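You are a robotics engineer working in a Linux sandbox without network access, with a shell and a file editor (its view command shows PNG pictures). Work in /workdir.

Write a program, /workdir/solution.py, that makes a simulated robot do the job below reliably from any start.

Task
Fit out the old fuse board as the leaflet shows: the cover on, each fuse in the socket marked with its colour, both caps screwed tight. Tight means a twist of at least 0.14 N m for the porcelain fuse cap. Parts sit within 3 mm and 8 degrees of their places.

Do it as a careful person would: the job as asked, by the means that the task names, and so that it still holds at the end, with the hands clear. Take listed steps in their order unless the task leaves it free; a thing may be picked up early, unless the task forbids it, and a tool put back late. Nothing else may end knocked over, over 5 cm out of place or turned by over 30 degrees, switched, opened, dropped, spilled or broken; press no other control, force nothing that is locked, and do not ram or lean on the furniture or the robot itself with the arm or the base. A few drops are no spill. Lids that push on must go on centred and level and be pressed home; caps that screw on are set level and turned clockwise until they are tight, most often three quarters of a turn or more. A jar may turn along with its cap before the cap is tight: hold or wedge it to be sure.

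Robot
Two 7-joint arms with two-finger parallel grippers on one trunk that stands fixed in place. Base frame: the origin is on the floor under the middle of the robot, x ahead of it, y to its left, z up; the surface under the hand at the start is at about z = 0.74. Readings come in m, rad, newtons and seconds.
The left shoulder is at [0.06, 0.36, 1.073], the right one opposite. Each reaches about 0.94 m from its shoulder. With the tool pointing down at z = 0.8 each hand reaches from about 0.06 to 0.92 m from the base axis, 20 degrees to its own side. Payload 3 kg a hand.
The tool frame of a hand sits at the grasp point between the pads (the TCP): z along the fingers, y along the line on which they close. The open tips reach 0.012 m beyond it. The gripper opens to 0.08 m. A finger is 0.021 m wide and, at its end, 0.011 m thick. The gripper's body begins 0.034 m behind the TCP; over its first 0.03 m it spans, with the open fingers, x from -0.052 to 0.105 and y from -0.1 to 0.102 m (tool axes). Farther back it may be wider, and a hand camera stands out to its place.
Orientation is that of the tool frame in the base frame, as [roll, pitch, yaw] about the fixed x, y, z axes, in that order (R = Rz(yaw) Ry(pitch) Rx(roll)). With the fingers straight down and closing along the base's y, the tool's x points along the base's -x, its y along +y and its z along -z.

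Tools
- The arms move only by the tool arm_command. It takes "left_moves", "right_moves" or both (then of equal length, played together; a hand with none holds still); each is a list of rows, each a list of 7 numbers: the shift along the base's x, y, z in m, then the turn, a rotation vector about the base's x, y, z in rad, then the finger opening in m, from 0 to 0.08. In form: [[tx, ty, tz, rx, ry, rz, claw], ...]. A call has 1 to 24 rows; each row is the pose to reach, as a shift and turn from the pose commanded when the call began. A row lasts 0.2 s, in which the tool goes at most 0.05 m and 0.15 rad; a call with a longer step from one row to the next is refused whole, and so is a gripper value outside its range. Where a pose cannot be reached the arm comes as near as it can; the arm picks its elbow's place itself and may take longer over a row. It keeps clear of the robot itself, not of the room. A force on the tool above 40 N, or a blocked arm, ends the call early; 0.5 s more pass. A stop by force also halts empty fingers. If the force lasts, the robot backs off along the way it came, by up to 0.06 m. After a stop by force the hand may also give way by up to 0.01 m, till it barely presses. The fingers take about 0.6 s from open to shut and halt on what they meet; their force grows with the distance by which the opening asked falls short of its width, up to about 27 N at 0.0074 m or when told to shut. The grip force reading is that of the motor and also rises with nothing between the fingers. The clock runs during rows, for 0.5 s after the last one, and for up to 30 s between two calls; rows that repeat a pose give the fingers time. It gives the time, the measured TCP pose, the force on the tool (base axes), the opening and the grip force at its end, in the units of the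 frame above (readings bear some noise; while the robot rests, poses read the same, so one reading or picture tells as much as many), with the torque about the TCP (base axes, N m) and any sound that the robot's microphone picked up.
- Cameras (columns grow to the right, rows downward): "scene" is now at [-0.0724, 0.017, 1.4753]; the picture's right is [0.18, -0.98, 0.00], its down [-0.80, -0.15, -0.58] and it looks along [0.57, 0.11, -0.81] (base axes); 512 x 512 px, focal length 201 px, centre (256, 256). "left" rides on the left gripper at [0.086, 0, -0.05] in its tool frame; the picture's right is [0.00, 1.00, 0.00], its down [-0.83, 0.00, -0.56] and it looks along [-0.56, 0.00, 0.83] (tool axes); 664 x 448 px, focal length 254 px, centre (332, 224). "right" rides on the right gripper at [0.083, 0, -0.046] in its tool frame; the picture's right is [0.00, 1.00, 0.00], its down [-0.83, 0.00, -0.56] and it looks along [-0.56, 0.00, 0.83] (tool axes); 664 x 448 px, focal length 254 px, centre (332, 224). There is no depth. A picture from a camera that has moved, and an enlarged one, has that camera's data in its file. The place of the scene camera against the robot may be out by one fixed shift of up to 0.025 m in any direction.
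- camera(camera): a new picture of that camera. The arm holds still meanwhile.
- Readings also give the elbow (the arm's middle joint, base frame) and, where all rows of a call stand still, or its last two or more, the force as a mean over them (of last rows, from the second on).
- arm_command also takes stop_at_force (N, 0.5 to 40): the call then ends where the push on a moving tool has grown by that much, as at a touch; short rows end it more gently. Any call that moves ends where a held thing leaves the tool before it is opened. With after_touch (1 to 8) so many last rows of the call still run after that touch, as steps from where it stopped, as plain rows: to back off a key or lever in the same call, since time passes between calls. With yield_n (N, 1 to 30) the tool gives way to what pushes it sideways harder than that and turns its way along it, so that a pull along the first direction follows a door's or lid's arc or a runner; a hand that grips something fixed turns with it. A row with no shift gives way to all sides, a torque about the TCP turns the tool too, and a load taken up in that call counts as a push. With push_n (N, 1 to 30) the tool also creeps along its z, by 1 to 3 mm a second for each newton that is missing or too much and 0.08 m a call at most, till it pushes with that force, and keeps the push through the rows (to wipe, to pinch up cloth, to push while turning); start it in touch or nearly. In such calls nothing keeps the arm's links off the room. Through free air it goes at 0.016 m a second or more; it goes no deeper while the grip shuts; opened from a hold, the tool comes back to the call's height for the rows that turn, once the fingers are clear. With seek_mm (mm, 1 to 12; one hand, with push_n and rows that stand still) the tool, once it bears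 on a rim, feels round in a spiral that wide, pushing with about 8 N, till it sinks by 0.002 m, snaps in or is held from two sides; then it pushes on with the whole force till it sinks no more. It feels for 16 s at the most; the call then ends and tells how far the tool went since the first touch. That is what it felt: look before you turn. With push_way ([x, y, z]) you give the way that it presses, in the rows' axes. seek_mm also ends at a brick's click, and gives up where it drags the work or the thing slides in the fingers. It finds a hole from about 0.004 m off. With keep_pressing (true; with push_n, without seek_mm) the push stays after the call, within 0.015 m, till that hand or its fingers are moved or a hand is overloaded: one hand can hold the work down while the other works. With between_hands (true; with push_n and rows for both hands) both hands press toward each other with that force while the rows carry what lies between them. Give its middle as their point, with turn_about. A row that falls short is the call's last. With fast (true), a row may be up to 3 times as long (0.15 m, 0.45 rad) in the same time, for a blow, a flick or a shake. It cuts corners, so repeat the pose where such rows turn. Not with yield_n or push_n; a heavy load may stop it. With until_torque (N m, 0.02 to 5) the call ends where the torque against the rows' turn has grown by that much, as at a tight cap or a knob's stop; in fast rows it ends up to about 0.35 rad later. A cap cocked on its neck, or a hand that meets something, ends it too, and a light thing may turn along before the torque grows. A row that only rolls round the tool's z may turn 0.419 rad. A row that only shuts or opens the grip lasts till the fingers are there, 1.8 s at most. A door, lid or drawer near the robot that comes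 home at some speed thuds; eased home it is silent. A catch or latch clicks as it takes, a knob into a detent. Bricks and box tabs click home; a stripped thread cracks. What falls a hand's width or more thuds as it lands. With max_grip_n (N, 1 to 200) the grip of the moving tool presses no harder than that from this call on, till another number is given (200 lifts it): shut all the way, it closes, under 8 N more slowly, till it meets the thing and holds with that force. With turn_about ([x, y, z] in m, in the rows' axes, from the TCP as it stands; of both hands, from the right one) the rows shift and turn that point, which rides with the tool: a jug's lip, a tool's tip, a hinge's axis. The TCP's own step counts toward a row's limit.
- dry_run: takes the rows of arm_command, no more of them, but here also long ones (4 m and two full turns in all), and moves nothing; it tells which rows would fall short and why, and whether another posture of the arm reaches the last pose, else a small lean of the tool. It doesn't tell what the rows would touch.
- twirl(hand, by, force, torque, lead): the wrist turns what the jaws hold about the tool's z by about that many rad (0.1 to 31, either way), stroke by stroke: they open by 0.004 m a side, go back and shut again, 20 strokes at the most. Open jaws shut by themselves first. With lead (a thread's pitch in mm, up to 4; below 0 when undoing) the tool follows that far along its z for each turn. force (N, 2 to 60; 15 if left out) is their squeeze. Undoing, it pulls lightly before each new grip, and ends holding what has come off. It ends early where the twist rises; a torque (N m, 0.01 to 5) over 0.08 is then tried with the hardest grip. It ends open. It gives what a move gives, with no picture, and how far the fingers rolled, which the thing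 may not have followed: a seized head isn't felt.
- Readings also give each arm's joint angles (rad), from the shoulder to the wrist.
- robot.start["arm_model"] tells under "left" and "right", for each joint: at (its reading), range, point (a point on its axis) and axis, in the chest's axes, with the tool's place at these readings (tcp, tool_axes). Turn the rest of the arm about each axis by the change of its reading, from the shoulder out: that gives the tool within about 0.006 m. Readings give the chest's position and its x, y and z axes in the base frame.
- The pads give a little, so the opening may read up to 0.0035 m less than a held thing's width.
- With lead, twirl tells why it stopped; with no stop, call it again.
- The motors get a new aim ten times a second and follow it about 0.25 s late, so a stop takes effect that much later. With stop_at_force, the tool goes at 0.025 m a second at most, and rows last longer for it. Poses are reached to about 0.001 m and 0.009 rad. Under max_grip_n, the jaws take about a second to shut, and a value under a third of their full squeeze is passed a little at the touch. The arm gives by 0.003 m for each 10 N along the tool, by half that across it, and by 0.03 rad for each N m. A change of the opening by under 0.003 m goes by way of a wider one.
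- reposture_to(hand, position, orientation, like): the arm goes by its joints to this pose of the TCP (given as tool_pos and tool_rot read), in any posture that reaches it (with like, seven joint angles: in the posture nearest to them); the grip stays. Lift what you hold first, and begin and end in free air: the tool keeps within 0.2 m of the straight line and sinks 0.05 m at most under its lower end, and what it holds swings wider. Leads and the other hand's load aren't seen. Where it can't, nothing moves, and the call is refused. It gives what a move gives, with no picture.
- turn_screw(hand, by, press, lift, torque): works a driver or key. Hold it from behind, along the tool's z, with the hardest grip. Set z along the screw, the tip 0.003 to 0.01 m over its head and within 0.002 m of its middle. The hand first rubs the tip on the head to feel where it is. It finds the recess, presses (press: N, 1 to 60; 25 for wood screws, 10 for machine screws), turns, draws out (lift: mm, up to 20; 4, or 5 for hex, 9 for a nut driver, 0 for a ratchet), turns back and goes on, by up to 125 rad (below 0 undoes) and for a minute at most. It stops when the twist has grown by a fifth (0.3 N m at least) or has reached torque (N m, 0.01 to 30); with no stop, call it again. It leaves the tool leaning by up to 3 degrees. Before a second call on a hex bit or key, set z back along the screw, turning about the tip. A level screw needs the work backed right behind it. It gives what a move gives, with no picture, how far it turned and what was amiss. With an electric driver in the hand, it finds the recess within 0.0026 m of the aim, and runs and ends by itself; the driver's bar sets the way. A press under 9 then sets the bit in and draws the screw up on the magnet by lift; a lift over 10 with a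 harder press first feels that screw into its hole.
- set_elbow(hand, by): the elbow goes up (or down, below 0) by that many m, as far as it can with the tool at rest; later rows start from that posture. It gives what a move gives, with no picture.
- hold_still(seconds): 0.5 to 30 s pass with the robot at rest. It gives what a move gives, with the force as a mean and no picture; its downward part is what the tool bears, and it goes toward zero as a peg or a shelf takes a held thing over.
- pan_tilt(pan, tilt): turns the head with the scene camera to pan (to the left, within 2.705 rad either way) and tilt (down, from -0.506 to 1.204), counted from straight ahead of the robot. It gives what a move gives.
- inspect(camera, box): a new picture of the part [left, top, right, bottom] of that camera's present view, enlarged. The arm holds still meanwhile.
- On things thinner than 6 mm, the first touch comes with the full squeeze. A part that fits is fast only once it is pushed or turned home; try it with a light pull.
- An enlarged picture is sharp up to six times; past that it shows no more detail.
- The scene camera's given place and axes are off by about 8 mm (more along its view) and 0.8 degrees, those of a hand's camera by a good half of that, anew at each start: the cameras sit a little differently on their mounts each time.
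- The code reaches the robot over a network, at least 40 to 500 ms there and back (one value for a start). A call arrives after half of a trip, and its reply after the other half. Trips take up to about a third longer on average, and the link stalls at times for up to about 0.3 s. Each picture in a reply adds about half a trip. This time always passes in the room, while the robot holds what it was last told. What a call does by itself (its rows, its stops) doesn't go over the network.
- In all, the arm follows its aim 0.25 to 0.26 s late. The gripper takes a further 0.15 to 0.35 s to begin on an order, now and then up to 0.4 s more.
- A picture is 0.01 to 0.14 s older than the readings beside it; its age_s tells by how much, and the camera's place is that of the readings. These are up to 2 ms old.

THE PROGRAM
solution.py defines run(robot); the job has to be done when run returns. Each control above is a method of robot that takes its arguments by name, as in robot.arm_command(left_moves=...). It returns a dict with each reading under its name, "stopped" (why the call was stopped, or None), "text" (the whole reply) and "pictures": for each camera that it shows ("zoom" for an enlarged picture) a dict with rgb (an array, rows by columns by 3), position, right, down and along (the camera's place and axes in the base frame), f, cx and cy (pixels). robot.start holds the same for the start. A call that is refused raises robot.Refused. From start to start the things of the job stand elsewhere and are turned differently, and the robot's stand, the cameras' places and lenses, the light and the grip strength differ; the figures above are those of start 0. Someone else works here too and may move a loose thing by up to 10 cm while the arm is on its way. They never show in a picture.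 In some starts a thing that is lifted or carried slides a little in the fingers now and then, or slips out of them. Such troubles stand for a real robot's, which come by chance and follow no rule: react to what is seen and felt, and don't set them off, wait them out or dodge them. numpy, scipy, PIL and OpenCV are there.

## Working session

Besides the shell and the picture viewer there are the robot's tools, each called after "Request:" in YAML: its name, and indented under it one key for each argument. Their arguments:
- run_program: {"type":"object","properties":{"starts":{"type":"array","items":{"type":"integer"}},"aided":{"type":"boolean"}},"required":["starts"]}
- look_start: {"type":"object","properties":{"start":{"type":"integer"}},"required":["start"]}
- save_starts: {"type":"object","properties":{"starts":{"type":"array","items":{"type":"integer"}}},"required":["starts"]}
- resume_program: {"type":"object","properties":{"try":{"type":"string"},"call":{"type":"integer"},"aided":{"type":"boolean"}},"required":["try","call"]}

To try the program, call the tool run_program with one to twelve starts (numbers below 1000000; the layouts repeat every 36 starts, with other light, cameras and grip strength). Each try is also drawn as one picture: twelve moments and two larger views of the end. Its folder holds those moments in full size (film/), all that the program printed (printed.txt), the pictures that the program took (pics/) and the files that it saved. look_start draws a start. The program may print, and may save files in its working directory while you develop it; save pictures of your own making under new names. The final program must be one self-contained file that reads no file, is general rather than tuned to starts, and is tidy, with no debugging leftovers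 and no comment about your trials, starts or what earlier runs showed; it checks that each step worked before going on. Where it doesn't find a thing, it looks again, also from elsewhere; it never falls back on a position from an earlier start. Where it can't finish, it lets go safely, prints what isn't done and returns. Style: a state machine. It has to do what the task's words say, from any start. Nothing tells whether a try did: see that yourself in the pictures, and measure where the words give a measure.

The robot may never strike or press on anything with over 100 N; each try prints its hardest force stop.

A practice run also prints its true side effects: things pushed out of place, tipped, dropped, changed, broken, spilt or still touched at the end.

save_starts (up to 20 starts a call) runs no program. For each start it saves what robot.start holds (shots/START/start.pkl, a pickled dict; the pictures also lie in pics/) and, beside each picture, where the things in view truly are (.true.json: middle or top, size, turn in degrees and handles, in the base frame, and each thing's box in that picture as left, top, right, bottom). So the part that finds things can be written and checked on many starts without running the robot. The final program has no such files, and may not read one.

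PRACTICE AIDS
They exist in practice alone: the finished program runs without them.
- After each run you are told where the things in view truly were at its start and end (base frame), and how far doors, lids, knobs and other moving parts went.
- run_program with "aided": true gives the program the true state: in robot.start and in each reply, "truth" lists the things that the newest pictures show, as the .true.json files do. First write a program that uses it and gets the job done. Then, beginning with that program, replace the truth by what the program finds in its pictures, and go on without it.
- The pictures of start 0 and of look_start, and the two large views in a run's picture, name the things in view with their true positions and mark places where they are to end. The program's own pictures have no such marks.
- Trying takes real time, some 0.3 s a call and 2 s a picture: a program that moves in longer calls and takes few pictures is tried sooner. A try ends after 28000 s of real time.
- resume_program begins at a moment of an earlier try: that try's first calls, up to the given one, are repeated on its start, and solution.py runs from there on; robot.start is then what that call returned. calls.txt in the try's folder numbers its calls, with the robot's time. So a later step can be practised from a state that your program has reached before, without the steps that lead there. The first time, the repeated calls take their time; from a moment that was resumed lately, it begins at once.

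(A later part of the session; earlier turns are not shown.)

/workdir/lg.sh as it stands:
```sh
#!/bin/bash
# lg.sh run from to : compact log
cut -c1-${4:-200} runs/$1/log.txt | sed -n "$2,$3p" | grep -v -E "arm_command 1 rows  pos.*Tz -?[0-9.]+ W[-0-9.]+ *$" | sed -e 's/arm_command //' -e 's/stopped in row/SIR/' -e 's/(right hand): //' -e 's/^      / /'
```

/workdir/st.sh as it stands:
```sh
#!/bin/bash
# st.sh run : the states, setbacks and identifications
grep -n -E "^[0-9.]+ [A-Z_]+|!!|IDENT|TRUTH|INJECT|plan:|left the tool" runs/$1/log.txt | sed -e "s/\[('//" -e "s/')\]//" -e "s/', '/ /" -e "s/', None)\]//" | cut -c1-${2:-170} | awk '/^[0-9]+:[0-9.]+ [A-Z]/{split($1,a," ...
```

Request:
run_program:
  starts: [1,4,9,13,22,26,29,31]
  aided: true

```text
start 1: the program ran to its end; ended at 785 s after 427 calls; force stops 0; side effects: none; picture: runs/039_start1/film.png
truly, at the start (base frame, m): slate fuse board middle [0.635, -0.02, 0.771], turned -83.0 degrees; two-hole fuse cover middle [0.81, -0.173, 0.758], turned -44.0 degrees; red bottle fuse middle [0.511, 0.099, 0.765], turned -59.0 degrees; green bottle fuse middle [0.578, 0.141, 0.765], turned -47.0 degrees; porcelain fuse cap middle [0.431, 0.004, 0.756], turned -47.0 degrees; porcelain fuse cap middle [0.747, 0.074, 0.756], turned -39.0 degrees; blue bottle fuse middle [0.449, 0.088, 0.771], turned 135.0 degrees; wooden fuse stand middle [0.449, 0.088, 0.753], turned -45.0 degrees; fuse board leaflet middle [0.824, 0.25, 0.873], turned -32.0 degrees
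truly, at the end (base frame, m): slate fuse board middle [0.634, -0.021, 0.771], turned -83.0 degrees; two-hole fuse cover middle [0.65, -0.019, 0.779], turned 97.0 degrees; red bottle fuse middle [0.654, -0.049, 0.794], turned 81.0 degrees; green bottle fuse middle [0.647, 0.012, 0.794], turned -54.0 degrees; porcelain fuse cap middle [0.654, -0.05, 0.809], turned -172.0 degrees; porcelain fuse cap middle [0.647, 0.012, 0.809], turned -33.0 degrees; blue bottle fuse middle [0.449, 0.088, 0.771], turned 135.0 degrees; wooden fuse stand middle [0.449, 0.088, 0.753], turned -45.0 degrees; fuse board leaflet middle [0.824, 0.25, 0.873], turned -32.0 degrees
Setback in carry: the arm did not get to its pose
Setback in carry: the red fuse is not in the fingers
Setback in carry: the cap is not in the fingers
Setback in insert: the cap did not go in
Setback in insert: the cap did not go in
Setback in insert: the cap did not go in
The board is fitted out.

start 4: the program ran to its end; ended at 552 s after 282 calls; force stops 0; side effects: none; picture: runs/039_start4/film.png
truly, at the start (base frame, m): slate fuse board middle [0.682, -0.05, 0.771], turned 16.0 degrees; two-hole fuse cover middle [0.813, -0.208, 0.758], turned 130.0 degrees; red bottle fuse middle [0.675, 0.182, 0.765], turned 114.0 degrees; green bottle fuse middle [0.514, 0.179, 0.765], turned 147.0 degrees; porcelain fuse cap middle [0.595, 0.189, 0.756], turned -83.0 degrees; porcelain fuse cap middle [0.876, -0.088, 0.756], turned -179.0 degrees; blue bottle fuse middle [0.52, 0.088, 0.771], turned 135.0 degrees; wooden fuse stand middle [0.52, 0.088, 0.753], turned -45.0 degrees
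truly, at the end (base frame, m): slate fuse board middle [0.682, -0.051, 0.771], turned 16.0 degrees; two-hole fuse cover middle [0.677, -0.036, 0.779], turned 17.0 degrees; red bottle fuse middle [0.707, -0.028, 0.794], turned -20.0 degrees; green bottle fuse middle [0.648, -0.044, 0.794], turned 175.0 degrees; porcelain fuse cap middle [0.707, -0.027, 0.808], turned 74.0 degrees; porcelain fuse cap middle [0.648, -0.045, 0.809], turned 163.0 degrees; blue bottle fuse middle [0.52, 0.088, 0.771], turned 135.0 degrees; wooden fuse stand middle [0.52, 0.088, 0.753], turned -45.0 degrees; fuse board leaflet middle [0.939, 0.206, 0.873], turned -60.0 degrees
Setback in carry: the arm did not get to its pose
Setback in carry: the board is not seen where it was
The board is fitted out.

start 9: the program ran to its end; ended at 681 s after 356 calls; force stops 0; side effects: none; picture: runs/039_start9/film.png
truly, at the start (base frame, m): slate fuse board middle [0.725, -0.118, 0.771], turned -40.0 degrees; two-hole fuse cover middle [0.888, -0.264, 0.758], turned -89.0 degrees; red bottle fuse middle [0.618, 0.02, 0.765], turned -151.0 degrees; green bottle fuse middle [0.647, -0.2, 0.765], turned -155.0 degrees; porcelain fuse cap middle [0.531, 0.024, 0.756], turned -62.0 degrees; porcelain fuse cap middle [0.679, -0.267, 0.756], turned -67.0 degrees; blue bottle fuse middle [0.484, -0.018, 0.771], turned 135.0 degrees; wooden fuse stand middle [0.484, -0.018, 0.753], turned -45.0 degrees; fuse board leaflet middle [0.946, 0.052, 0.873], turned -56.0 degrees
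truly, at the end (base frame, m): slate fuse board middle [0.725, -0.118, 0.771], turned -40.0 degrees; two-hole fuse cover middle [0.962, -0.241, 0.758], turned -88.0 degrees; red bottle fuse middle [0.618, 0.02, 0.765], turned -151.0 degrees; green bottle fuse middle [0.647, -0.2, 0.765], turned -155.0 degrees; porcelain fuse cap middle [0.531, 0.024, 0.756], turned -62.0 degrees; porcelain fuse cap middle [0.679, -0.267, 0.756], turned -67.0 degrees; fuse board leaflet middle [0.946, 0.052, 0.873], turned -56.0 degrees; blue bottle fuse middle [0.484, -0.018, 0.771], turned 135.0 degrees; wooden fuse stand middle [0.484, -0.018, 0.753], turned -45.0 degrees
Setback in carry: the cover is not in the fingers
Setback in prepare: there is no way to take the cover where it is
Setback in prepare: there is no way to take the cover where it is
Setback in prepare: there is no way to take the cover where it is
Setback in prepare: there is no way to take the cover where it is
Setback in prepare: there is no way to take the cover where it is
Setback in prepare: there is no way to take the cover where it is
Setback in prepare: there is no way to take the cover where it is
Setback in prepare: there is no way to take the cover where it is
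Setback in prepare: there is no way to take the cover where it is
Setback in prepare: there is no way to take the cover where it is
Setback in prepare: there is no way to take the cover where it is
Setback in prepare: there is no way to take the cover where it is
Not done: cover, green fuse (green socket), red fuse (red socket), cap (green socket), cap (red socket)

start 13: the program ran to its end; ended at 985 s after 555 calls; force stops 0; side effects: none; picture: runs/039_start13/film.png
truly, at the start (base frame, m): slate fuse board middle [0.728, -0.083, 0.771], turned -129.0 degrees; two-hole fuse cover middle [0.834, -0.3, 0.758], turned -38.0 degrees; red bottle fuse middle [0.451, 0.124, 0.765], turned 38.0 degrees; green bottle fuse middle [0.804, -0.179, 0.765], turned -15.0 degrees; porcelain fuse cap middle [0.646, 0.085, 0.756], turned 42.0 degrees; porcelain fuse cap middle [0.724, -0.26, 0.756], turned 79.0 degrees; blue bottle fuse middle [0.52, 0.018, 0.771], turned 135.0 degrees; wooden fuse stand middle [0.52, 0.018, 0.753], turned -45.0 degrees
truly, at the end (base frame, m): slate fuse board middle [0.728, -0.082, 0.771], turned -129.0 degrees; two-hole fuse cover middle [0.741, -0.093, 0.779], turned 51.0 degrees; red bottle fuse middle [0.721, -0.116, 0.794], turned 18.0 degrees; green bottle fuse middle [0.76, -0.068, 0.794], turned -34.0 degrees; porcelain fuse cap middle [0.721, -0.116, 0.817], turned -21.0 degrees; porcelain fuse cap middle [0.76, -0.068, 0.809], turned -92.0 degrees; blue bottle fuse middle [0.52, 0.018, 0.771], turned 135.0 degrees; wooden fuse stand middle [0.52, 0.018, 0.753], turned -45.0 degrees; fuse board leaflet middle [1.025, 0.036, 0.873], turned -36.0 degrees
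Setback in carry: the arm did not get to its pose
Setback in carry: the cap is not in the fingers
Setback in grasp: the arm fell short of its pose
Setback in grasp: the arm fell short of its pose
Setback in grasp: the arm fell short of its pose
Setback in check: the arm did not get to its pose
Setback in check: the arm did not get to its pose
Setback in check: the arm did not get to its pose
Setback in check: the arm did not get to its pose
Setback in check: the arm did not get to its pose
Setback in check: the arm did not get to its pose
Setback in check: the arm did not get to its pose
Setback in check: the arm did not get to its pose
Not done: cap (red socket)

start 22: the program ran to its end; ended at 517 s after 297 calls; force stops 0; side effects: none; picture: runs/039_start22/film.png
truly, at the start (base frame, m): slate fuse board middle [0.639, -0.053, 0.771], turned 130.0 degrees; two-hole fuse cover middle [0.794, -0.231, 0.758], turned -13.0 degrees; red bottle fuse middle [0.528, 0.08, 0.765], turned 174.0 degrees; green bottle fuse middle [0.439, -0.062, 0.765], turned 58.0 degrees; porcelain fuse cap middle [0.577, 0.112, 0.756], turned 103.0 degrees; porcelain fuse cap middle [0.809, -0.062, 0.756], turned -48.0 degrees; blue bottle fuse middle [0.414, 0.053, 0.771], turned 135.0 degrees; wooden fuse stand middle [0.414, 0.053, 0.753], turned -45.0 degrees; fuse board leaflet middle [0.884, 0.131, 0.873], turned -43.0 degrees
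truly, at the end (base frame, m): slate fuse board middle [0.639, -0.053, 0.771], turned 130.0 degrees; two-hole fuse cover middle [0.627, -0.064, 0.779], turned 130.0 degrees; red bottle fuse middle [0.606, -0.04, 0.794], turned 165.0 degrees; green bottle fuse middle [0.646, -0.087, 0.794], turned 76.0 degrees; porcelain fuse cap middle [0.646, -0.087, 0.809], turned -91.0 degrees; porcelain fuse cap middle [0.607, -0.04, 0.808], turned 20.0 degrees; blue bottle fuse middle [0.414, 0.053, 0.771], turned 135.0 degrees; wooden fuse stand middle [0.414, 0.053, 0.753], turned -45.0 degrees; fuse board leaflet middle [0.884, 0.131, 0.873], turned -43.0 degrees
Setback in carry: the green fuse is not in the fingers
Setback in carry: the red fuse is not in the fingers
The board is fitted out.

start 26: the program ran to its end; ended at 752 s after 392 calls; force stops 0; side effects: none; picture: runs/039_start26/film.png
truly, at the start (base frame, m): slate fuse board middle [0.58, -0.064, 0.771], turned -41.0 degrees; two-hole fuse cover middle [0.71, -0.312, 0.758], turned -65.0 degrees; red bottle fuse middle [0.453, 0.157, 0.765], turned -97.0 degrees; green bottle fuse middle [0.35, 0.027, 0.765], turned -26.0 degrees; porcelain fuse cap middle [0.593, 0.087, 0.756], turned -134.0 degrees; porcelain fuse cap middle [0.653, -0.215, 0.756], turned 46.0 degrees; fuse board leaflet middle [0.847, 0.158, 0.873], turned -28.0 degrees; blue bottle fuse middle [0.414, 0.053, 0.771], turned 135.0 degrees; wooden fuse stand middle [0.414, 0.053, 0.753], turned -45.0 degrees
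truly, at the end (base frame, m): slate fuse board middle [0.58, -0.064, 0.771], turned -41.0 degrees; two-hole fuse cover middle [0.849, -0.359, 0.758], turned -136.0 degrees; red bottle fuse middle [0.453, 0.157, 0.765], turned -97.0 degrees; green bottle fuse middle [0.35, 0.027, 0.765], turned -26.0 degrees; porcelain fuse cap middle [0.593, 0.087, 0.756], turned -134.0 degrees; porcelain fuse cap middle [0.653, -0.215, 0.756], turned 46.0 degrees; porcelain switch insert middle [0.969, -0.488, 0.764], turned -20.0 degrees; knurled brass ring middle [1.096, -0.431, 0.744], turned 135.0 degrees
Setback in carry: the arm did not get to its pose
Not done: cover, green fuse (green socket), red fuse (red socket), cap (green socket), cap (red socket)

start 29: the program ran to its end; ended at 504 s after 286 calls; force stops 0; side effects: none; picture: runs/039_start29/film.png
truly, at the start (base frame, m): slate fuse board middle [0.683, -0.125, 0.771], turned -47.0 degrees; two-hole fuse cover middle [0.847, -0.261, 0.758], turned 51.0 degrees; red bottle fuse middle [0.5, -0.126, 0.765], turned 153.0 degrees; green bottle fuse middle [0.788, -0.024, 0.765], turned 17.0 degrees; porcelain fuse cap middle [0.59, -0.19, 0.756], turned 172.0 degrees; porcelain fuse cap middle [0.63, -0.239, 0.756], turned 3.0 degrees; blue bottle fuse middle [0.484, -0.018, 0.771], turned 135.0 degrees; wooden fuse stand middle [0.484, -0.018, 0.753], turned -45.0 degrees
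truly, at the end (base frame, m): slate fuse board middle [0.684, -0.124, 0.771], turned -47.0 degrees; two-hole fuse cover middle [0.696, -0.114, 0.779], turned 133.0 degrees; red bottle fuse middle [0.717, -0.136, 0.794], turned 176.0 degrees; green bottle fuse middle [0.675, -0.09, 0.794], turned 21.0 degrees; porcelain fuse cap middle [0.716, -0.136, 0.809], turned 56.0 degrees; porcelain fuse cap middle [0.674, -0.09, 0.809], turned 171.0 degrees; fuse board leaflet middle [0.936, 0.022, 0.873], turned -46.0 degrees; blue bottle fuse middle [0.484, -0.018, 0.771], turned 135.0 degrees; wooden fuse stand middle [0.484, -0.018, 0.753], turned -45.0 degrees
Setback in approach: the cover is not where it was seen
Setback in grasp: the arm fell short of its pose
Setback in carry: the arm did not get to its pose
The board is fitted out.

start 31: the program ran to its end; ended at 611 s after 304 calls; force stops 0; side effects: fuse green on the floor; picture: runs/039_start31/film.png
truly, at the start (base frame, m): slate fuse board middle [0.779, -0.13, 0.771], turned -145.0 degrees; two-hole fuse cover middle [0.539, -0.033, 0.758], turned 172.0 degrees; red bottle fuse middle [0.593, 0.175, 0.765], turned 115.0 degrees; green bottle fuse middle [0.365, 0.277, 0.765], turned -51.0 degrees; porcelain fuse cap middle [0.387, 0.054, 0.756], turned -165.0 degrees; porcelain fuse cap middle [0.568, 0.078, 0.756], turned -25.0 degrees; blue bottle fuse middle [0.414, 0.124, 0.771], turned 135.0 degrees; fuse board leaflet middle [0.817, 0.263, 0.873], turned -49.0 degrees; wooden fuse stand middle [0.414, 0.124, 0.753], turned -45.0 degrees
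truly, at the end (base frame, m): slate fuse board middle [0.779, -0.13, 0.771], turned -145.0 degrees; two-hole fuse cover middle [0.789, -0.143, 0.779], turned -146.0 degrees; red bottle fuse middle [0.593, 0.175, 0.765], turned 115.0 degrees; green bottle fuse middle [0.395, 0.121, 0.011], turned -155.0 degrees; porcelain fuse cap middle [0.387, 0.054, 0.756], turned -165.0 degrees; porcelain fuse cap middle [0.568, 0.078, 0.756], turned -25.0 degrees
Setback in carry: the arm did not get to its pose
Setback in carry: the green fuse is not in the fingers
Setback in search: the green fuse is nowhere to be seen
Setback in search: the green fuse is nowhere to be seen
Not done: green fuse (green socket), red fuse (red socket), cap (green socket), cap (red socket)
```

```bash
cd /workdir; for s in 1 4 9 13 26 29 31; do echo == $s; ./st.sh 039_start$s 150 | grep -v "^   plan" | head -60; done
```

```text
== 1
1:FIND_BOARD 3:SURVEY 24:CHOOSE 25:PREPARE 
27:APPROACH 33:GRASP 41:CARRY 
   INJECT drop in carry 0 of 7
   !! Setback('the arm did not get to its pose')
46:RECOVER 49:SEARCH 
   IDENTIFY v13 at [ 0.805 -0.165  0.752] -> score 0.88 support 474 middle [ 0.803 -0.167  0.758] z-axis [0.01  0.005 1.   ] tilt 1
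   TRUTH [0.802, -0.167, 0.758] yaw -44.0 tilt 0 [0.74, 0.776]
74:PREPARE 
76:APPROACH 82:GRASP 90:CARRY 100:INSERT 111:CHECK 121:NEXT_STEP 122:CHOOSE 123:PREPARE 
126:APPROACH 132:GRASP 140:CARRY 150:INSERT 158:CHECK 168:NEXT_STEP 169:CHOOSE 170:PREPARE 
173:APPROACH 179:GRASP 
   INJECT drop in grasp 1 of 2
189:CARRY 
   !! Setback('the red fuse is not in the fingers')
191:RECOVER 195:SEARCH 
   IDENTIFY v33 at [0.595 0.192 0.752] -> score 0.88 support 209 middle [0.594 0.19  0.75 ] z-axis [-0.678 -0.735  0.002] tilt 90
   TRUTH [0.596, 0.192, 0.751] yaw -42.0 tilt 90 [0.737, 0.764]
219:PREPARE 
221:APPROACH 226:GRASP 234:CARRY 244:INSERT 252:CHECK 262:NEXT_STEP 263:CHOOSE 264:PREPARE 
270:SURVEY 291:PREPARE 
294:APPROACH 300:GRASP 
   INJECT drop in grasp 1 of 2
310:CARRY 
   !! Setback('the cap is not in the fingers')
312:RECOVER 316:SEARCH 
   IDENTIFY v55 at [0.724 0.063 0.762] -> score 0.86 support 182 middle [0.729 0.063 0.757] z-axis [-0.997 -0.078 -0.006] tilt 90
   TRUTH [0.431, 0.004, 0.756] yaw -47.0 tilt 0 [0.74, 0.773]
   TRUTH [0.729, 0.064, 0.757] yaw -86.0 tilt 90 [0.733, 0.781]
340:PREPARE 
342:APPROACH 347:GRASP 355:CARRY 357:PUT_DOWN 370:SEARCH 
   IDENTIFY v64 at [0.55  0.18  0.752] -> score 0.89 support 201 middle [0.55  0.179 0.756] z-axis [-0.726  0.687  0.029] tilt 88
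   TRUTH [0.431, 0.004, 0.756] yaw -47.0 tilt 0 [0.74, 0.773]
   TRUTH [0.55, 0.18, 0.757] yaw -134.0 tilt 90 [0.733, 0.781]
396:PREPARE 
398:APPROACH 405:GRASP 413:CARRY 423:INSERT 
   !! Setback('the cap did not go in')
431:RECOVER 438:CARRY 448:INSERT 
   !! Setback('the cap did not go in')
456:RECOVER 463:SET_ASIDE 464:CARRY 466:PUT_DOWN 479:SEARCH 
   IDENTIFY v79 at [0.547 0.183 0.762] -> score 0.89 support 202 middle [0.551 0.181 0.757] z-axis [-0.721  0.692  0.03 ] tilt 88
   TRUTH [0.437, 0.002, 0.756] yaw -48.0 tilt 0 [0.74, 0.773]
   TRUTH [0.551, 0.181, 0.757] yaw -135.0 tilt 90 [0.733, 0.781]
505:PREPARE 
507:APPROACH 512:GRASP 520:CARRY 530:INSERT 
   !! Setback('the cap did not go in')
536:RECOVER 543:CARRY 553:INSERT 561:CHECK 571:TIGHTEN 617:CHECK 627:NEXT_STEP 628:CHOOSE 629:PREPARE 
632:APPROACH 640:GRASP 648:CARRY 658:INSERT 666:CHECK 676:TIGHTEN 722:CHECK 732:NEXT_STEP 733:FINISH 

== 4
1:FIND_BOARD 4:SURVEY 25:CHOOSE 26:PREPARE 
28:APPROACH 34:GRASP 42:CARRY 52:INSERT 63:CHECK 73:NEXT_STEP 74:CHOOSE 75:PREPARE 
78:APPROACH 84:GRASP 92:CARRY 102:INSERT 110:CHECK 120:NEXT_STEP 121:CHOOSE 122:PREPARE 
125:APPROACH 131:GRASP 139:CARRY 149:INSERT 157:CHECK 167:NEXT_STEP 168:CHOOSE 169:PREPARE 
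171:APPROACH 177:GRASP 185:CARRY 
   INJECT drop in carry 7 of 16
   !! Setback('the arm did not get to its pose')
190:RECOVER 193:SEARCH 
   IDENTIFY v31 at [ 0.811 -0.123  0.752] -> score 0.86 support 194 middle [ 0.812 -0.127  0.757] z-axis [-0.739  0.674  0.02 ] tilt 89
   TRUTH [0.637, 0.156, 0.756] yaw -93.0 tilt 0 [0.74, 0.773]
   TRUTH [0.812, -0.126, 0.757] yaw 46.0 tilt 90 [0.733, 0.781]
218:PREPARE 
220:APPROACH 226:GRASP 234:CARRY 
   !! Setback('the board is not seen where it was')
238:RECOVER 245:CARRY 255:INSERT 263:CHECK 273:TIGHTEN 323:CHECK 333:NEXT_STEP 334:CHOOSE 335:PREPARE 
338:APPROACH 346:GRASP 354:CARRY 364:INSERT 372:CHECK 382:TIGHTEN 442:CHECK 452:NEXT_STEP 453:FINISH 

== 9
1:FIND_BOARD 3:SURVEY 24:CHOOSE 25:PREPARE 
27:APPROACH 33:GRASP 
   INJECT drop in grasp 1 of 2
43:CARRY 
   !! Setback('the cover is not in the fingers')
45:RECOVER 49:SEARCH 
   IDENTIFY v13 at [ 0.964 -0.243  0.752] -> score 0.79 support 363 middle [ 0.962 -0.24   0.757] z-axis [ 0.01  -0.002  1.   ] tilt 1
   TRUTH [0.962, -0.241, 0.758] yaw -88.0 tilt 0 [0.74, 0.776]
72:PREPARE 
   !! Setback('there is no way to take the cover where it is')
74:RECOVER 77:SEARCH 
   IDENTIFY v19 at [ 0.727 -0.165  0.762] -> score 0.27 support -96 middle [ 0.732 -0.113  0.772] z-axis [0.099 0.14  0.985] tilt 10
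   TRUTH [0.962, -0.241, 0.758] yaw -88.0 tilt 0 [0.74, 0.776]
   IDENTIFY v22 at [ 0.735 -0.105  0.779] -> score 0.00 support 0 middle [ 0.761 -0.099  0.767] z-axis [-0.799 -0.322 -0.509] tilt 121
   TRUTH [0.962, -0.241, 0.758] yaw -88.0 tilt 0 [0.74, 0.776]
   IDENTIFY v25 at [ 0.967 -0.24   0.752] -> score 0.78 support 342 middle [ 0.962 -0.24   0.757] z-axis [ 0.012 -0.002  1.   ] tilt 1
   TRUTH [0.962, -0.241, 0.758] yaw -88.0 tilt 0 [0.74, 0.776]
127:PREPARE 
   !! Setback('there is no way to take the cover where it is')
129:RECOVER 132:SEARCH 
   IDENTIFY v31 at [ 0.727 -0.171  0.762] -> score 0.32 support -73 middle [ 0.729 -0.111  0.767] z-axis [0.256 0.31  0.915] tilt 24
   TRUTH [0.962, -0.241, 0.758] yaw -88.0 tilt 0 [0.74, 0.776]
   IDENTIFY v34 at [ 0.735 -0.105  0.779] -> score 0.00 support 0 middle [ 0.762 -0.1    0.769] z-axis [-0.805 -0.218 -0.551] tilt 123
   TRUTH [0.962, -0.241, 0.758] yaw -88.0 tilt 0 [0.74, 0.776]
   IDENTIFY v37 at [ 0.967 -0.24   0.752] -> score 0.75 support 314 middle [ 0.962 -0.24   0.758] z-axis [ 0.01  -0.003  1.   ] tilt 1
   TRUTH [0.962, -0.241, 0.758] yaw -88.0 tilt 0 [0.74, 0.776]
180:PREPARE 
   !! Setback('there is no way to take the cover where it is')
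182:RECOVER 185:SEARCH 
   IDENTIFY v43 at [ 0.724 -0.168  0.762] -> score 0.28 support -103 middle [ 0.727 -0.111  0.772] z-axis [0.14  0.171 0.975] tilt 13
   TRUTH [0.962, -0.241, 0.758] yaw -88.0 tilt 0 [0.74, 0.776]
   IDENTIFY v46 at [ 0.735 -0.105  0.779] -> score 0.00 support 0 middle [ 0.762 -0.101  0.769] z-axis [-0.775 -0.31  -0.551] tilt 123
   TRUTH [0.962, -0.241, 0.758] yaw -88.0 tilt 0 [0.74, 0.776]
   IDENTIFY v49 at [ 0.967 -0.243  0.752] -> score 0.79 support 356 middle [ 0.962 -0.24   0.758] z-axis [0.012 0.001 1.   ] tilt 1
   TRUTH [0.962, -0.241, 0.758] yaw -88.0 tilt 0 [0.74, 0.776]
233:PREPARE 
   !! Setback('there is no way to take the cover where it is')
235:RECOVER 238:SEARCH 
   IDENTIFY v55 at [ 0.727 -0.168  0.762] -> score 0.29 support -99 middle [ 0.727 -0.111  0.772] z-axis [0.151 0.183 0.971] tilt 14
   TRUTH [0.962, -0.241, 0.758] yaw -88.0 tilt 0 [0.74, 0.776]
   IDENTIFY v58 at [ 0.735 -0.105  0.779] -> score 0.00 support 0 middle [ 0.756 -0.114  0.774] z-axis [0.757 0.613 0.228] tilt 77
   TRUTH [0.962, -0.241, 0.758] yaw -88.0 tilt 0 [0.74, 0.776]
   IDENTIFY v61 at [ 0.967 -0.24   0.752] -> score 0.78 support 346 middle [ 0.962 -0.24   0.758] z-axis [ 0.011 -0.002  1.   ] tilt 1
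   TRUTH [0.962, -0.241, 0.758] yaw -88.0 tilt 0 [0.74, 0.776]
286:PREPARE 
   !! Setback('there is no way to take the cover where it is')
288:RECOVER 291:SEARCH 
   IDENTIFY v67 at [ 0.73  -0.165  0.762] -> score 0.24 support -136 middle [ 0.732 -0.111  0.77 ] z-axis [0.069 0.131 0.989] tilt 9
   TRUTH [0.962, -0.241, 0.758] yaw -88.0 tilt 0 [0.74, 0.776]
   IDENTIFY v70 at [ 0.735 -0.105  0.779] -> score 0.25 support -116 middle [ 0.731 -0.106  0.764] z-axis [0.22  0.049 0.974] tilt 13
   TRUTH [0.962, -0.241, 0.758] yaw -88.0 tilt 0 [0.74, 0.776]
   IDENTIFY v73 at [ 0.967 -0.24   0.752] -> score 0.71 support 264 middle [ 0.962 -0.24   0.758] z-axis [ 0.007 -0.005  1.   ] tilt 1
   TRUTH [0.962, -0.241, 0.758] yaw -88.0 tilt 0 [0.74, 0.776]
341:PREPARE 
   !! Setback('there is no way to take the cover where it is')
343:RECOVER 346:SEARCH 
   IDENTIFY v79 at [ 0.724 -0.162  0.762] -> score 0.24 support -119 middle [ 0.732 -0.107  0.766] z-axis [0.081 0.097 0.992] tilt 7
   TRUTH [0.962, -0.241, 0.758] yaw -88.0 tilt 0 [0.74, 0.776]
   IDENTIFY v82 at [ 0.735 -0.105  0.779] -> score 0.00 support 0 middle [ 0.754 -0.095  0.772] z-axis [-0.803 -0.371 -0.465] tilt 118
   TRUTH [0.962, -0.241, 0.758] yaw -88.0 tilt 0 [0.74, 0.776]
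== 13
1:FIND_BOARD 4:SURVEY 25:CHOOSE 26:PREPARE 
28:APPROACH 34:GRASP 42:CARRY 
   INJECT drop in carry 7 of 13
   !! Setback('the arm did not get to its pose')
47:RECOVER 50:SEARCH 
   IDENTIFY v13 at [ 0.787 -0.174  0.772] -> score 0.67 support 202 middle [ 0.775 -0.167  0.78 ] z-axis [-0.923  0.2    0.329] tilt 71
   TRUTH [0.774, -0.168, 0.78] yaw -105.0 tilt 71 [0.74, 0.821]
73:PREPARE 
75:APPROACH 80:GRASP 88:CARRY 90:PUT_DOWN 103:SEARCH 
   IDENTIFY v22 at [0.544 0.216 0.762] -> score 0.79 support 368 middle [0.549 0.21  0.758] z-axis [0.008 0.004 1.   ] tilt 1
   TRUTH [0.549, 0.21, 0.758] yaw -135.0 tilt 0 [0.74, 0.776]
126:PREPARE 
128:APPROACH 135:GRASP 143:CARRY 154:INSERT 165:CHECK 175:NEXT_STEP 176:CHOOSE 177:SEARCH 
   IDENTIFY v34 at [ 0.73  -0.015  0.762] -> score 0.32 support -35 middle [ 0.754 -0.063  0.793] z-axis [ 0.487 -0.332  0.808] tilt 36
   TRUTH [0.838, -0.192, 0.751] yaw 69.0 tilt 90 [0.739, 0.763]
   IDENTIFY v37 at [ 0.709 -0.054  0.762] -> score 0.37 support -23 middle [ 0.753 -0.064  0.795] z-axis [ 0.724 -0.361  0.588] tilt 54
   TRUTH [0.838, -0.192, 0.751] yaw 69.0 tilt 90 [0.739, 0.763]
   IDENTIFY v40 at [ 0.85  -0.195  0.752] -> score 0.81 support 152 middle [ 0.84  -0.192  0.751] z-axis [ 0.935 -0.355 -0.008] tilt 90
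   TRUTH [0.838, -0.192, 0.751] yaw 69.0 tilt 90 [0.739, 0.763]
229:PREPARE 
232:APPROACH 238:GRASP 246:CARRY 248:PUT_DOWN 261:SEARCH 
   IDENTIFY v49 at [ 0.787 -0.363  0.752] -> score 0.87 support 195 middle [ 0.788 -0.359  0.75 ] z-axis [-0.006 -1.    -0.   ] tilt 90
   TRUTH [0.788, -0.357, 0.751] yaw 0.0 tilt 90 [0.738, 0.764]
284:PREPARE 
286:APPROACH 291:GRASP 299:CARRY 309:INSERT 317:CHECK 327:SEAT 335:CHECK 345:NEXT_STEP 346:CHOOSE 347:PREPARE 
350:APPROACH 355:GRASP 363:CARRY 373:INSERT 381:CHECK 391:NEXT_STEP 392:CHOOSE 393:PREPARE 
395:APPROACH 401:GRASP 409:CARRY 419:INSERT 427:CHECK 437:TIGHTEN 483:CHECK 493:NEXT_STEP 494:CHOOSE 495:PREPARE 
498:APPROACH 504:GRASP 
   INJECT drop in grasp 0 of 2
514:CARRY 
   !! Setback('the cap is not in the fingers')
516:RECOVER 520:SEARCH 
   IDENTIFY v79 at [0.685 0.147 0.752] -> score 0.70 support 137 middle [0.691 0.147 0.757] z-axis [ 0.     0.021 -1.   ] tilt 179
   TRUTH [0.691, 0.147, 0.756] yaw -109.0 tilt 180 [0.74, 0.773]
   TRUTH [0.76, -0.068, 0.809] yaw -92.0 tilt 0 [0.792, 0.825]
544:PREPARE 
547:APPROACH 552:GRASP 
   !! Setback('the arm fell short of its pose')
558:RECOVER 562:SEARCH 
   IDENTIFY v87 at [0.682 0.147 0.752] -> score 0.67 support 117 middle [0.691 0.148 0.756] z-axis [ 0.031  0.003 -1.   ] tilt 178
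   TRUTH [0.691, 0.147, 0.756] yaw -109.0 tilt 180 [0.74, 0.773]
   TRUTH [0.76, -0.068, 0.809] yaw -92.0 tilt 0 [0.792, 0.825]
586:PREPARE 
589:APPROACH 594:GRASP 
   !! Setback('the arm fell short of its pose')
600:RECOVER 604:SEARCH 
   IDENTIFY v95 at [0.685 0.144 0.752] -> score 0.64 support 97 middle [0.691 0.147 0.757] z-axis [ 0.003  0.018 -1.   ] tilt 179
   TRUTH [0.691, 0.147, 0.756] yaw -109.0 tilt 180 [0.74, 0.773]
   TRUTH [0.76, -0.068, 0.809] yaw -92.0 tilt 0 [0.792, 0.825]
628:PREPARE 
631:APPROACH 636:GRASP 
   !! Setback('the arm fell short of its pose')
642:RECOVER 646:SEARCH 
   IDENTIFY v103 at [0.682 0.147 0.752] -> score 0.66 support 115 middle [0.691 0.147 0.757] z-axis [ 0.007  0.023 -1.   ] tilt 179
   TRUTH [0.691, 0.147, 0.756] yaw -109.0 tilt 180 [0.74, 0.773]
   TRUTH [0.76, -0.068, 0.809] yaw -92.0 tilt 0 [0.792, 0.825]
670:PREPARE 
674:SURVEY 695:PREPARE 
698:APPROACH 703:GRASP 711:CARRY 713:PUT_DOWN 726:SEARCH 
   IDENTIFY v120 at [0.523 0.183 0.762] -> score 0.82 support 173 middle [0.527 0.184 0.757] z-axis [-0.75  -0.66   0.045] tilt 87
== 26
1:FIND_BOARD 3:SURVEY 24:CHOOSE 25:PREPARE 
27:APPROACH 33:GRASP 41:CARRY 
   INJECT drop in carry 2 of 9
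   !! Setback('the arm did not get to its pose')
46:RECOVER 49:SEARCH 
   IDENTIFY v13 at [ 0.577 -0.114  0.762] -> score 0.09 support -183 middle [ 0.586 -0.055  0.772] z-axis [0.279 0.286 0.916] tilt 24
   TRUTH [0.769, -0.149, 0.758] yaw -65.0 tilt 180 [0.74, 0.776]
   IDENTIFY v16 at [ 0.772 -0.144  0.752] -> score 0.78 support 153 middle [ 0.77  -0.15   0.757] z-axis [ 0.006  0.011 -1.   ] tilt 179
   TRUTH [0.769, -0.149, 0.758] yaw -65.0 tilt 180 [0.74, 0.776]
90:PREPARE 
93:APPROACH 99:GRASP 107:CARRY 109:PUT_DOWN 122:SEARCH 
   IDENTIFY v25 at [ 0.853 -0.39   0.752] -> score 0.87 support 200 middle [ 0.85  -0.389  0.757] z-axis [-0.022  0.016 -1.   ] tilt 178
   TRUTH [0.849, -0.389, 0.758] yaw -135.0 tilt 180 [0.74, 0.776]
147:PREPARE 
149:APPROACH 154:GRASP 162:CARRY 164:PUT_DOWN 177:SEARCH 
   IDENTIFY v34 at [ 0.85  -0.363  0.752] -> score 0.81 support 170 middle [ 0.849 -0.361  0.758] z-axis [-0.019  0.01  -1.   ] tilt 179
   TRUTH [0.849, -0.361, 0.758] yaw -136.0 tilt 180 [0.74, 0.776]
200:PREPARE 
203:APPROACH 209:GRASP 217:CARRY 219:PUT_DOWN 232:SEARCH 
   IDENTIFY v43 at [ 0.85  -0.363  0.752] -> score 0.82 support 171 middle [ 0.849 -0.36   0.758] z-axis [-0.026  0.022 -0.999] tilt 178
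254:PREPARE 
256:APPROACH 262:GRASP 270:CARRY 272:PUT_DOWN 285:SEARCH 
   IDENTIFY v52 at [ 0.85  -0.393  0.752] -> score 0.86 support 193 middle [ 0.85  -0.391  0.758] z-axis [-0.025  0.02  -0.999] tilt 178
307:PREPARE 
309:APPROACH 315:GRASP 323:CARRY 325:PUT_DOWN 338:SEARCH 
   IDENTIFY v61 at [ 0.847 -0.363  0.752] -> score 0.84 support 184 middle [ 0.848 -0.36   0.758] z-axis [-0.024  0.021 -0.999] tilt 178
360:PREPARE 
363:APPROACH 369:GRASP 377:CARRY 379:PUT_DOWN 392:SEARCH 
   IDENTIFY v70 at [ 0.847 -0.363  0.752] -> score 0.75 support 133 middle [ 0.849 -0.36   0.758] z-axis [-0.021  0.007 -1.   ] tilt 179
   TRUTH [0.849, -0.36, 0.758] yaw -136.0 tilt 180 [0.74, 0.776]
415:PREPARE 
417:APPROACH 422:GRASP 430:CARRY 432:PUT_DOWN 445:SEARCH 
   IDENTIFY v79 at [ 0.85  -0.363  0.752] -> score 0.85 support 189 middle [ 0.85  -0.36   0.758] z-axis [-0.025  0.02  -0.999] tilt 178
467:PREPARE 
470:APPROACH 476:GRASP 484:CARRY 486:PUT_DOWN 499:SEARCH 
   IDENTIFY v88 at [ 0.85  -0.363  0.752] -> score 0.73 support 126 middle [ 0.848 -0.36   0.757] z-axis [-0.019  0.005 -1.   ] tilt 179
521:PREPARE 
523:APPROACH 529:GRASP 537:CARRY 539:PUT_DOWN 552:SEARCH 
   IDENTIFY v97 at [ 0.85  -0.363  0.752] -> score 0.83 support 176 middle [ 0.849 -0.36   0.758] z-axis [-0.025  0.022 -0.999] tilt 178
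574:PREPARE 
576:APPROACH 582:GRASP 590:CARRY 592:PUT_DOWN 605:SEARCH 
   IDENTIFY v106 at [ 0.85  -0.363  0.752] -> score 0.85 support 189 middle [ 0.85  -0.36   0.758] z-axis [-0.027  0.023 -0.999] tilt 178
627:PREPARE 
630:APPROACH 636:GRASP 644:CARRY 646:PUT_DOWN 659:SEARCH 
   IDENTIFY v115 at [ 0.85  -0.363  0.752] -> score 0.87 support 198 middle [ 0.85  -0.361  0.758] z-axis [-0.026  0.021 -0.999] tilt 178
   TRUTH [0.849, -0.361, 0.758] yaw -136.0 tilt 180 [0.74, 0.776]
684:PREPARE 
686:APPROACH 691:GRASP 699:CARRY 701:PUT_DOWN 714:GIVE_UP 715:FINISH 

== 29
1:FIND_BOARD 3:SURVEY 24:CHOOSE 25:PREPARE 
27:APPROACH 
   !! Setback('the cover is not where it was seen')
32:RECOVER 36:SEARCH 
   IDENTIFY v12 at [ 0.931 -0.297  0.752] -> score 0.71 support 259 middle [ 0.931 -0.295  0.757] z-axis [ 0.012 -0.006  1.   ] tilt 1
   TRUTH [0.931, -0.295, 0.758] yaw 49.0 tilt 0 [0.74, 0.776]
59:PREPARE 
61:APPROACH 67:GRASP 75:CARRY 85:INSERT 96:CHECK 106:NEXT_STEP 107:CHOOSE 108:PREPARE 
111:APPROACH 117:PREPARE 
120:APPROACH 126:GRASP 134:CARRY 144:INSERT 154:CHECK 164:NEXT_STEP 165:CHOOSE 166:PREPARE 
169:APPROACH 175:GRASP 183:CARRY 193:INSERT 201:CHECK 211:NEXT_STEP 212:CHOOSE 213:PREPARE 
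216:APPROACH 222:GRASP 
   !! Setback('the arm fell short of its pose')
228:RECOVER 232:SEARCH 
   IDENTIFY v39 at [ 0.631 -0.24   0.762] -> score 0.95 support 224 middle [ 0.63  -0.239  0.756] z-axis [0.013 0.    1.   ] tilt 1
   TRUTH [0.59, -0.19, 0.756] yaw 172.0 tilt 0 [0.74, 0.773]
   TRUTH [0.63, -0.239, 0.756] yaw 3.0 tilt 0 [0.74, 0.773]
260:PREPARE 
263:APPROACH 271:GRASP 279:CARRY 289:INSERT 297:CHECK 307:TIGHTEN 357:CHECK 367:NEXT_STEP 368:CHOOSE 369:PREPARE 
372:APPROACH 378:GRASP 386:CARRY 
   INJECT drop in carry 5 of 7
   !! Setback('the arm did not get to its pose')
391:RECOVER 395:SEARCH 
   IDENTIFY v55 at [ 0.712 -0.138  0.832] -> score 0.83 support 150 middle [ 0.716 -0.137  0.817] z-axis [-0.051  0.004  0.999] tilt 3
   TRUTH [0.716, -0.136, 0.817] yaw -131.0 tilt 0 [0.801, 0.834]
   TRUTH [0.674, -0.091, 0.809] yaw 171.0 tilt 0 [0.792, 0.825]
419:CHECK 429:TIGHTEN 473:CHECK 483:NEXT_STEP 484:FINISH 

== 31
1:FIND_BOARD 5:SURVEY 26:CHOOSE 27:PREPARE 
29:APPROACH 35:GRASP 43:CARRY 
   INJECT drop in carry 6 of 7
   !! Setback('the arm did not get to its pose')
48:RECOVER 52:SEARCH 
   IDENTIFY v13 at [ 0.79  -0.144  0.762] -> score 0.79 support 155 middle [ 0.788 -0.143  0.779] z-axis [-0.003 -0.006 -1.   ] tilt 180
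   TRUTH [0.788, -0.143, 0.779] yaw -145.0 tilt 0 [0.761, 0.797]
75:PREPARE 
77:APPROACH 82:GRASP 90:CARRY 92:PUT_DOWN 105:SEARCH 
   IDENTIFY v22 at [0.478 0.249 0.832] -> score 0.72 support 206 middle [0.491 0.239 0.801] z-axis [ 0.71  -0.704 -0.   ] tilt 90
   TRUTH [0.491, 0.24, 0.801] yaw 135.0 tilt 90 [0.74, 0.862]
128:PREPARE 
130:APPROACH 135:GRASP 143:CARRY 153:INSERT 165:CHECK 175:NEXT_STEP 176:CHOOSE 177:PREPARE 
180:APPROACH 186:GRASP 
   INJECT drop in grasp 1 of 2
196:CARRY 
   !! Setback('the green fuse is not in the fingers')
198:RECOVER 202:SEARCH 
   IDENTIFY v36 at [ 0.815 -0.126  0.797] -> score 0.33 support -42 middle [ 0.809 -0.125  0.804] z-axis [ 0.791 -0.192 -0.581] tilt 126
   TRUTH [0.395, 0.121, 0.011] yaw -155.0 tilt 90 [0.0, 0.022]
   IDENTIFY v42 at [ 0.778 -0.099  0.762] -> score 0.27 support -57 middle [ 0.792 -0.088  0.751] z-axis [-0.346  0.85  -0.396] tilt 113
   TRUTH [0.395, 0.121, 0.011] yaw -155.0 tilt 90 [0.0, 0.022]
   IDENTIFY v45 at [ 0.805 -0.075  0.762] -> score 0.36 support -26 middle [ 0.807 -0.121  0.793] z-axis [ 0.598 -0.333  0.729] tilt 43
   TRUTH [0.395, 0.121, 0.011] yaw -155.0 tilt 90 [0.0, 0.022]
   IDENTIFY v51 at [ 0.769 -0.084  0.752] -> score 0.47 support -4 middle [ 0.802 -0.128  0.797] z-axis [0.909 0.203 0.363] tilt 69
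   TRUTH [0.395, 0.121, 0.011] yaw -155.0 tilt 90 [0.0, 0.022]
   IDENTIFY v63 at [ 0.781 -0.09   0.782] -> score 0.31 support -43 middle [ 0.816 -0.121  0.791] z-axis [-0.301 -0.215  0.929] tilt 22
   TRUTH [0.395, 0.121, 0.011] yaw -155.0 tilt 90 [0.0, 0.022]
   !! Setback('the green fuse is nowhere to be seen')
326:RECOVER 329:SEARCH 
   IDENTIFY v75 at [ 0.814 -0.125  0.797] -> score 0.35 support -34 middle [ 0.81  -0.124  0.804] z-axis [ 0.773 -0.099 -0.627] tilt 129
   TRUTH [0.395, 0.121, 0.011] yaw -155.0 tilt 90 [0.0, 0.022]
   IDENTIFY v81 at [ 0.793 -0.081  0.772] -> score 0.26 support -53 middle [ 0.807 -0.121  0.793] z-axis [ 0.408 -0.339  0.848] tilt 32
   TRUTH [0.395, 0.121, 0.011] yaw -155.0 tilt 90 [0.0, 0.022]
   IDENTIFY v84 at [ 0.76  -0.09   0.762] -> score 0.54 support 6 middle [ 0.803 -0.128  0.797] z-axis [0.875 0.315 0.368] tilt 68
   TRUTH [0.395, 0.121, 0.011] yaw -155.0 tilt 90 [0.0, 0.022]
   IDENTIFY v90 at [ 0.775 -0.081  0.752] -> score 0.29 support -65 middle [ 0.791 -0.071  0.752] z-axis [ 0.601 -0.787  0.14 ] tilt 82
   TRUTH [0.395, 0.121, 0.011] yaw -155.0 tilt 90 [0.0, 0.022]
   IDENTIFY v102 at [ 0.796 -0.063  0.762] -> score 0.26 support -60 middle [ 0.808 -0.12   0.793] z-axis [ 0.259 -0.391  0.883] tilt 28
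   TRUTH [0.395, 0.121, 0.011] yaw -155.0 tilt 90 [0.0, 0.022]
   IDENTIFY v105 at [ 0.784 -0.099  0.762] -> score 0.48 support -3 middle [ 0.804 -0.128  0.797] z-axis [0.899 0.256 0.355] tilt 69
   TRUTH [0.395, 0.121, 0.011] yaw -155.0 tilt 90 [0.0, 0.022]
   !! Setback('the green fuse is nowhere to be seen')
469:GIVE_UP 470:FINISH 
```

```bash
cd /workdir && ./lg.sh 039_start29 213 232 240; echo; ./lg.sh 039_start13 544 562 240;  echo; ./lg.sh 039_start13 750 810 240
```

```text
186.4 PREPARE [('cap', 'green')]
   plan: cost 0.74 right pick [ 0.311  0.556  0.759  0.    -0.     0.    -1.097] gripcost 0.00 spot None
   cpu 8.9
186.4 APPROACH [('cap', 'green')]
 202.1 22 rows  pos [0.5896, -0.1896, 0.8185] gap 0.0482 F [0.6, 0.8, 0.8] Tz -0.01 W0.8  
    v034 whole
 fit[refit] cap score 0.92 at [0.589, -0.1897, 0.7407] moved [0.1 0.2 0.7] tilt 0.0
 fit[refit] cap score 0.95 at [0.5891, -0.1897, 0.7406] moved [-0.5  0.   0.6] tilt 0.0
   loose: [('cap', [0.629, -0.239], 0.98), ('stand', [0.484, -0.016], 0.93), ('green fuse', [0.784, 0.007], 0.43), ('green fuse', [0.972, -0.118], 0.42), ('cap', [0.589, -0.19], 0.95)]
202.1 GRASP [('cap', 'green')]
 207.2 2 rows {'stop_at_force': 4} pos [0.5893, -0.1901, 0.7623] gap 0.0482 F [0.1, -0.7, -0.1] Tz 0.00 W0.7  
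    v035 zoom
 fit[refit] cap score 0.80 at [0.5896, -0.1896, 0.7395] moved [ 0.5  0.1 -1.1] tilt 0.0
  !! Setback('the arm fell short of its pose')
207.2 RECOVER [('cap', 'green')]
 209.5 4 rows  pos [0.59, -0.1893, 0.8226] gap 0.0482 F [0.3, -0.4, -0.5] Tz 0.00 W0.8  
   loose: [('cap', [0.629, -0.239], 0.98), ('stand', [0.484, -0.016], 0.93), ('green fuse', [0.784, 0.007], 0.43), ('green fuse', [0.972, -0.118], 0.42), ('cap', [0.589, -0.19], 0.95)]
209.5 SEARCH [('cap', 'green')]

541.9 PREPARE [('cap', 'red')]
   plan: cost 3.64 right pick [ 0.677  0.81   0.759 -0.084 -0.386  0.    -1.731] gripcost 2.00 spot [0.539 0.191 0.765]
   cpu 5.6
541.9 APPROACH [('cap', 'red')]
 555.0 8 rows  pos [0.6678, 0.152, 0.8166] gap 0.0483 F [-0.5, 0.2, 0.5] Tz 0.02 W0.2  
    v082 whole
 fit[refit] cap score 0.69 at [0.6923, 0.1468, 0.7723] moved [ 1.2 -0.2 -0.7] tilt 178.8
   loose: [('stand', [0.521, 0.019], 1.0), ('cap', [1.056, -0.534], 0.47), ('cap', [1.04, -0.512], 0.44), ('cap', [0.509, 0.045], 0.43), ('cap', [0.818, 0.08], 0.43), ('cap', [0.692, 0.147], 0.69)]
555.0 GRASP [('cap', 'red')]
 559.1 2 rows {'stop_at_force': 4} pos [0.6912, 0.1482, 0.7631] gap 0.0483 F [0.6, 0.2, 0.4] Tz 0.03 W0.2  
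    v083 zoom
 fit[refit] cap score 0.49 at [0.6909, 0.147, 0.7727] moved [-1.3  0.2  0.4] tilt 178.8
  !! Setback('the arm fell short of its pose')
559.1 RECOVER [('cap', 'red')]
 561.4 4 rows  pos [0.6681, 0.153, 0.8187] gap 0.0483 F [-0.1, 0.4, 0.6] Tz -0.04 W0.2  
   loose: [('stand', [0.521, 0.019], 1.0), ('cap', [1.056, -0.534], 0.47), ('cap', [1.04, -0.512], 0.44), ('cap', [0.509, 0.045], 0.43), ('cap', [0.818, 0.08], 0.43), ('cap', [0.692, 0.147], 0.69)]
561.4 SEARCH [('cap', 'red')]

   loose: [('stand', [0.52, 0.018], 0.99), ('cap', [0.519, 0.178], 0.65), ('cap', [1.056, -0.534], 0.47), ('cap', [0.819, 0.079], 0.44), ('cap', [1.04, -0.512], 0.44)]
   cpu 7.9
749.9 PREPARE [('cap', 'red')]
   plan: cost 3.43 left pick [-0.368  0.496  0.76   0.466 -0.529  0.    -1.267] gripcost 2.38 spot None
749.9 APPROACH [('cap', 'red')]
 757.5 2 rows  pos [0.4982, 0.4115, 1.12] gap 0.0796 F [-0.3, -0.4, 0.4] Tz 0.01 W-1.1  
 759.9 reposture_to 0 rows  pos [0.4982, 0.4115, 1.1197] gap 0.0796 F [0.6, 0.4, 1.1] Tz -0.01 W-0.1 J[-0.1, -0.4, -0.0, 2.3, 0.2, 1.2, -1.7]  
 762.8 10 rows  pos [0.4936, 0.1606, 0.8029] gap 0.0481 F [-0.3, -0.6, -0.6] Tz 0.02 W0.7  
    v123 whole
 fit[refit] cap score 0.74 at [0.5382, 0.1949, 0.7568] moved [-0.8 -0.4  0.7] tilt 87.4
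   loose: [('stand', [0.52, 0.018], 0.99), ('cap', [1.056, -0.534], 0.47), ('cap', [0.819, 0.079], 0.44), ('cap', [1.04, -0.512], 0.44), ('cap', [0.538, 0.195], 0.74)]
762.8 GRASP [('cap', 'red')]
 767.7 2 rows {'stop_at_force': 4} pos [0.5203, 0.1772, 0.7656] gap 0.0481 F [0.5, -0.5, -0.1] Tz 0.02 W0.6  
    v124 zoom
 fit[refit] cap score 0.56 at [0.5386, 0.1956, 0.7577] moved [0.4 0.7 0.9] tilt 87.4
 769.4 5 rows {'stop_at_force': 4} pos [0.5261, 0.1799, 0.7616] gap 0.0481 F [-0.2, 0.0, 0.2] Tz -0.03 W0.6  
 771.7 2 rows  pos [0.5238, 0.1826, 0.8223] gap 0.0327 F [-0.7, 0.7, -0.1] Tz 0.02 W0.6  
771.7 CARRY [('cap', 'red')]
 777.1 19 rows  pos [0.7227, -0.1166, 0.8708] gap 0.0327 F [0.6, 1.3, -0.5] Tz -0.04 W0.5  
    v125 whole
    v126 zoom
 fit[measure_hold] cap score 0.63 at [0.7275, -0.1197, 0.8505] moved [ 2.3 -1.2 -0.4] tilt 1.9
 fit[measure_hold] cap score 0.26 at [0.7271, -0.1195, 0.8469] moved [ 1.8 -1.   1.1] tilt 0.6
 fit[measure_hold] cap score 0.16 at [0.7237, -0.1165, 0.8391] moved [-1.5  2.1 -1.8] tilt 1.1
 fit[measure_hold] cap score 0.23 at [0.7248, -0.1173, 0.8385] moved [-0.4  1.2  2.7] tilt 1.8
 fit[measure_hold] cap score 0.10 at [0.727, -0.1184, 0.8317] moved [1.7 0.1 0.9] tilt 2.1
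 fit[measure_hold] cap score 0.19 at [0.7225, -0.1176, 0.8252] moved [-2.7  0.9 -0.6] tilt 3.9
777.1 INSERT [('cap', 'red')]
 779.4 1 rows {'stop_at_force': 4} pos [0.7147, -0.1137, 0.8471] gap 0.0327 F [0.4, -0.1, -0.5] Tz -0.03 W0.5  
 780.9 5 rows {'stop_at_force': 4} pos [0.7148, -0.1134, 0.8395] gap 0.0327 F [-0.5, -0.2, -1.1] Tz 0.04 W0.5  
 782.5 5 rows {'stop_at_force': 4} pos [0.7168, -0.1134, 0.8333] gap 0.0327 F [0.0, 1.2, -0.5] Tz 0.02 W0.5  
 784.0 5 rows {'stop_at_force': 4} pos [0.7166, -0.1131, 0.827] gap 0.0327 F [0.3, 0.0, 0.1] Tz -0.03 W0.5  
 785.8 5 rows {'stop_at_force': 4} pos [0.7163, -0.1131, 0.8209] gap 0.0326 F [-0.7, 0.0, 1.0] Tz -0.04 W0.5 SIR 5 (left hand): the force on the tool changed by as much as was asked; the c 
 788.4 4 rows  pos [0.6825, -0.088, 0.8644] gap 0.0485 F [-0.6, 0.0, 0.2] Tz 0.01 W0.5  
788.4 CHECK [('cap', 'red')]
 792.3 11 rows  pos [0.7186, -0.1153, 0.8747] gap 0.0485 F [0.7, -0.2, -0.3] Tz 0.02 W0.2 J[0.4, 1.4, 0.9, 0.5, -0.8, 1.4, -1.0]  left hand out of reach, approached as far as the arm can: row 11 (row 11: the arm is stretche
    v127 whole
 794.6 11 rows  pos [0.7167, -0.1143, 0.877] gap 0.0485 F [-0.3, 0.5, 0.2] Tz 0.00 W0.2 J[0.5, 1.4, 0.7, 0.4, -0.7, 1.4, -1.7]  left hand out of reach, approached as far as the arm can: row 5 (row 5: the arm is stretched; s
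  !! Setback('the arm did not get to its pose')
794.6 RECOVER [('cap', 'red')]
   loose: [('stand', [0.52, 0.018], 0.99), ('cap', [1.056, -0.534], 0.47), ('cap', [0.819, 0.079], 0.44), ('cap', [1.04, -0.512], 0.44)]
795.4 SEARCH [('cap', 'red')]
 797.3 5 rows  pos [0.6668, -0.0802, 1.0485] gap 0.0485 F [-0.3, -0.6, 0.2] Tz 0.02 W0.5  
 799.4 6 rows  pos [0.7574, 0.1396, 1.0501] gap 0.0799 F [0.3, 0.7, 0.0] Tz -0.01 W0.5  
    v128 whole
 801.9 9 rows  pos [0.5107, 0.0356, 1.0516] gap 0.0799 F [0.2, -0.2, 0.5] Tz -0.01 W0.8  
    v129 whole
 805.1 9 rows  pos [0.4891, -0.2297, 1.05] gap 0.0799 F [0.2, 0.0, -0.1] Tz -0.01 W0.4  
    v130 whole
 810.0 3 rows  pos [0.5771, -0.1943, 1.0486] gap 0.0799 F [0.2, -0.3, 0.7] Tz 0.04 W0.4  
    v131 zoom
 812.5 9 rows  pos [0.5876, -0.022, 1.0519] gap 0.0799 F [-0.3, -0.1, 0.4] Tz -0.03 W0.9  
    v132 zoom
 814.9 9 rows  pos [0.745, 0.0433, 1.048] gap 0.0799 F [-0.1, 0.0, 0.2] Tz -0.01 W0.6  
    v133 zoom
 fit[<genexpr>] cap score 0.85 at [0.7213, -0.1164, 0.8009] moved [ 0.3 -0.3  8.4] tilt 2.7
 fit[<genexpr>] cap score 0.85 at [0.7213, -0.1164, 0.8009] moved [ 0.3 -0.3  4.4] tilt 2.7
```

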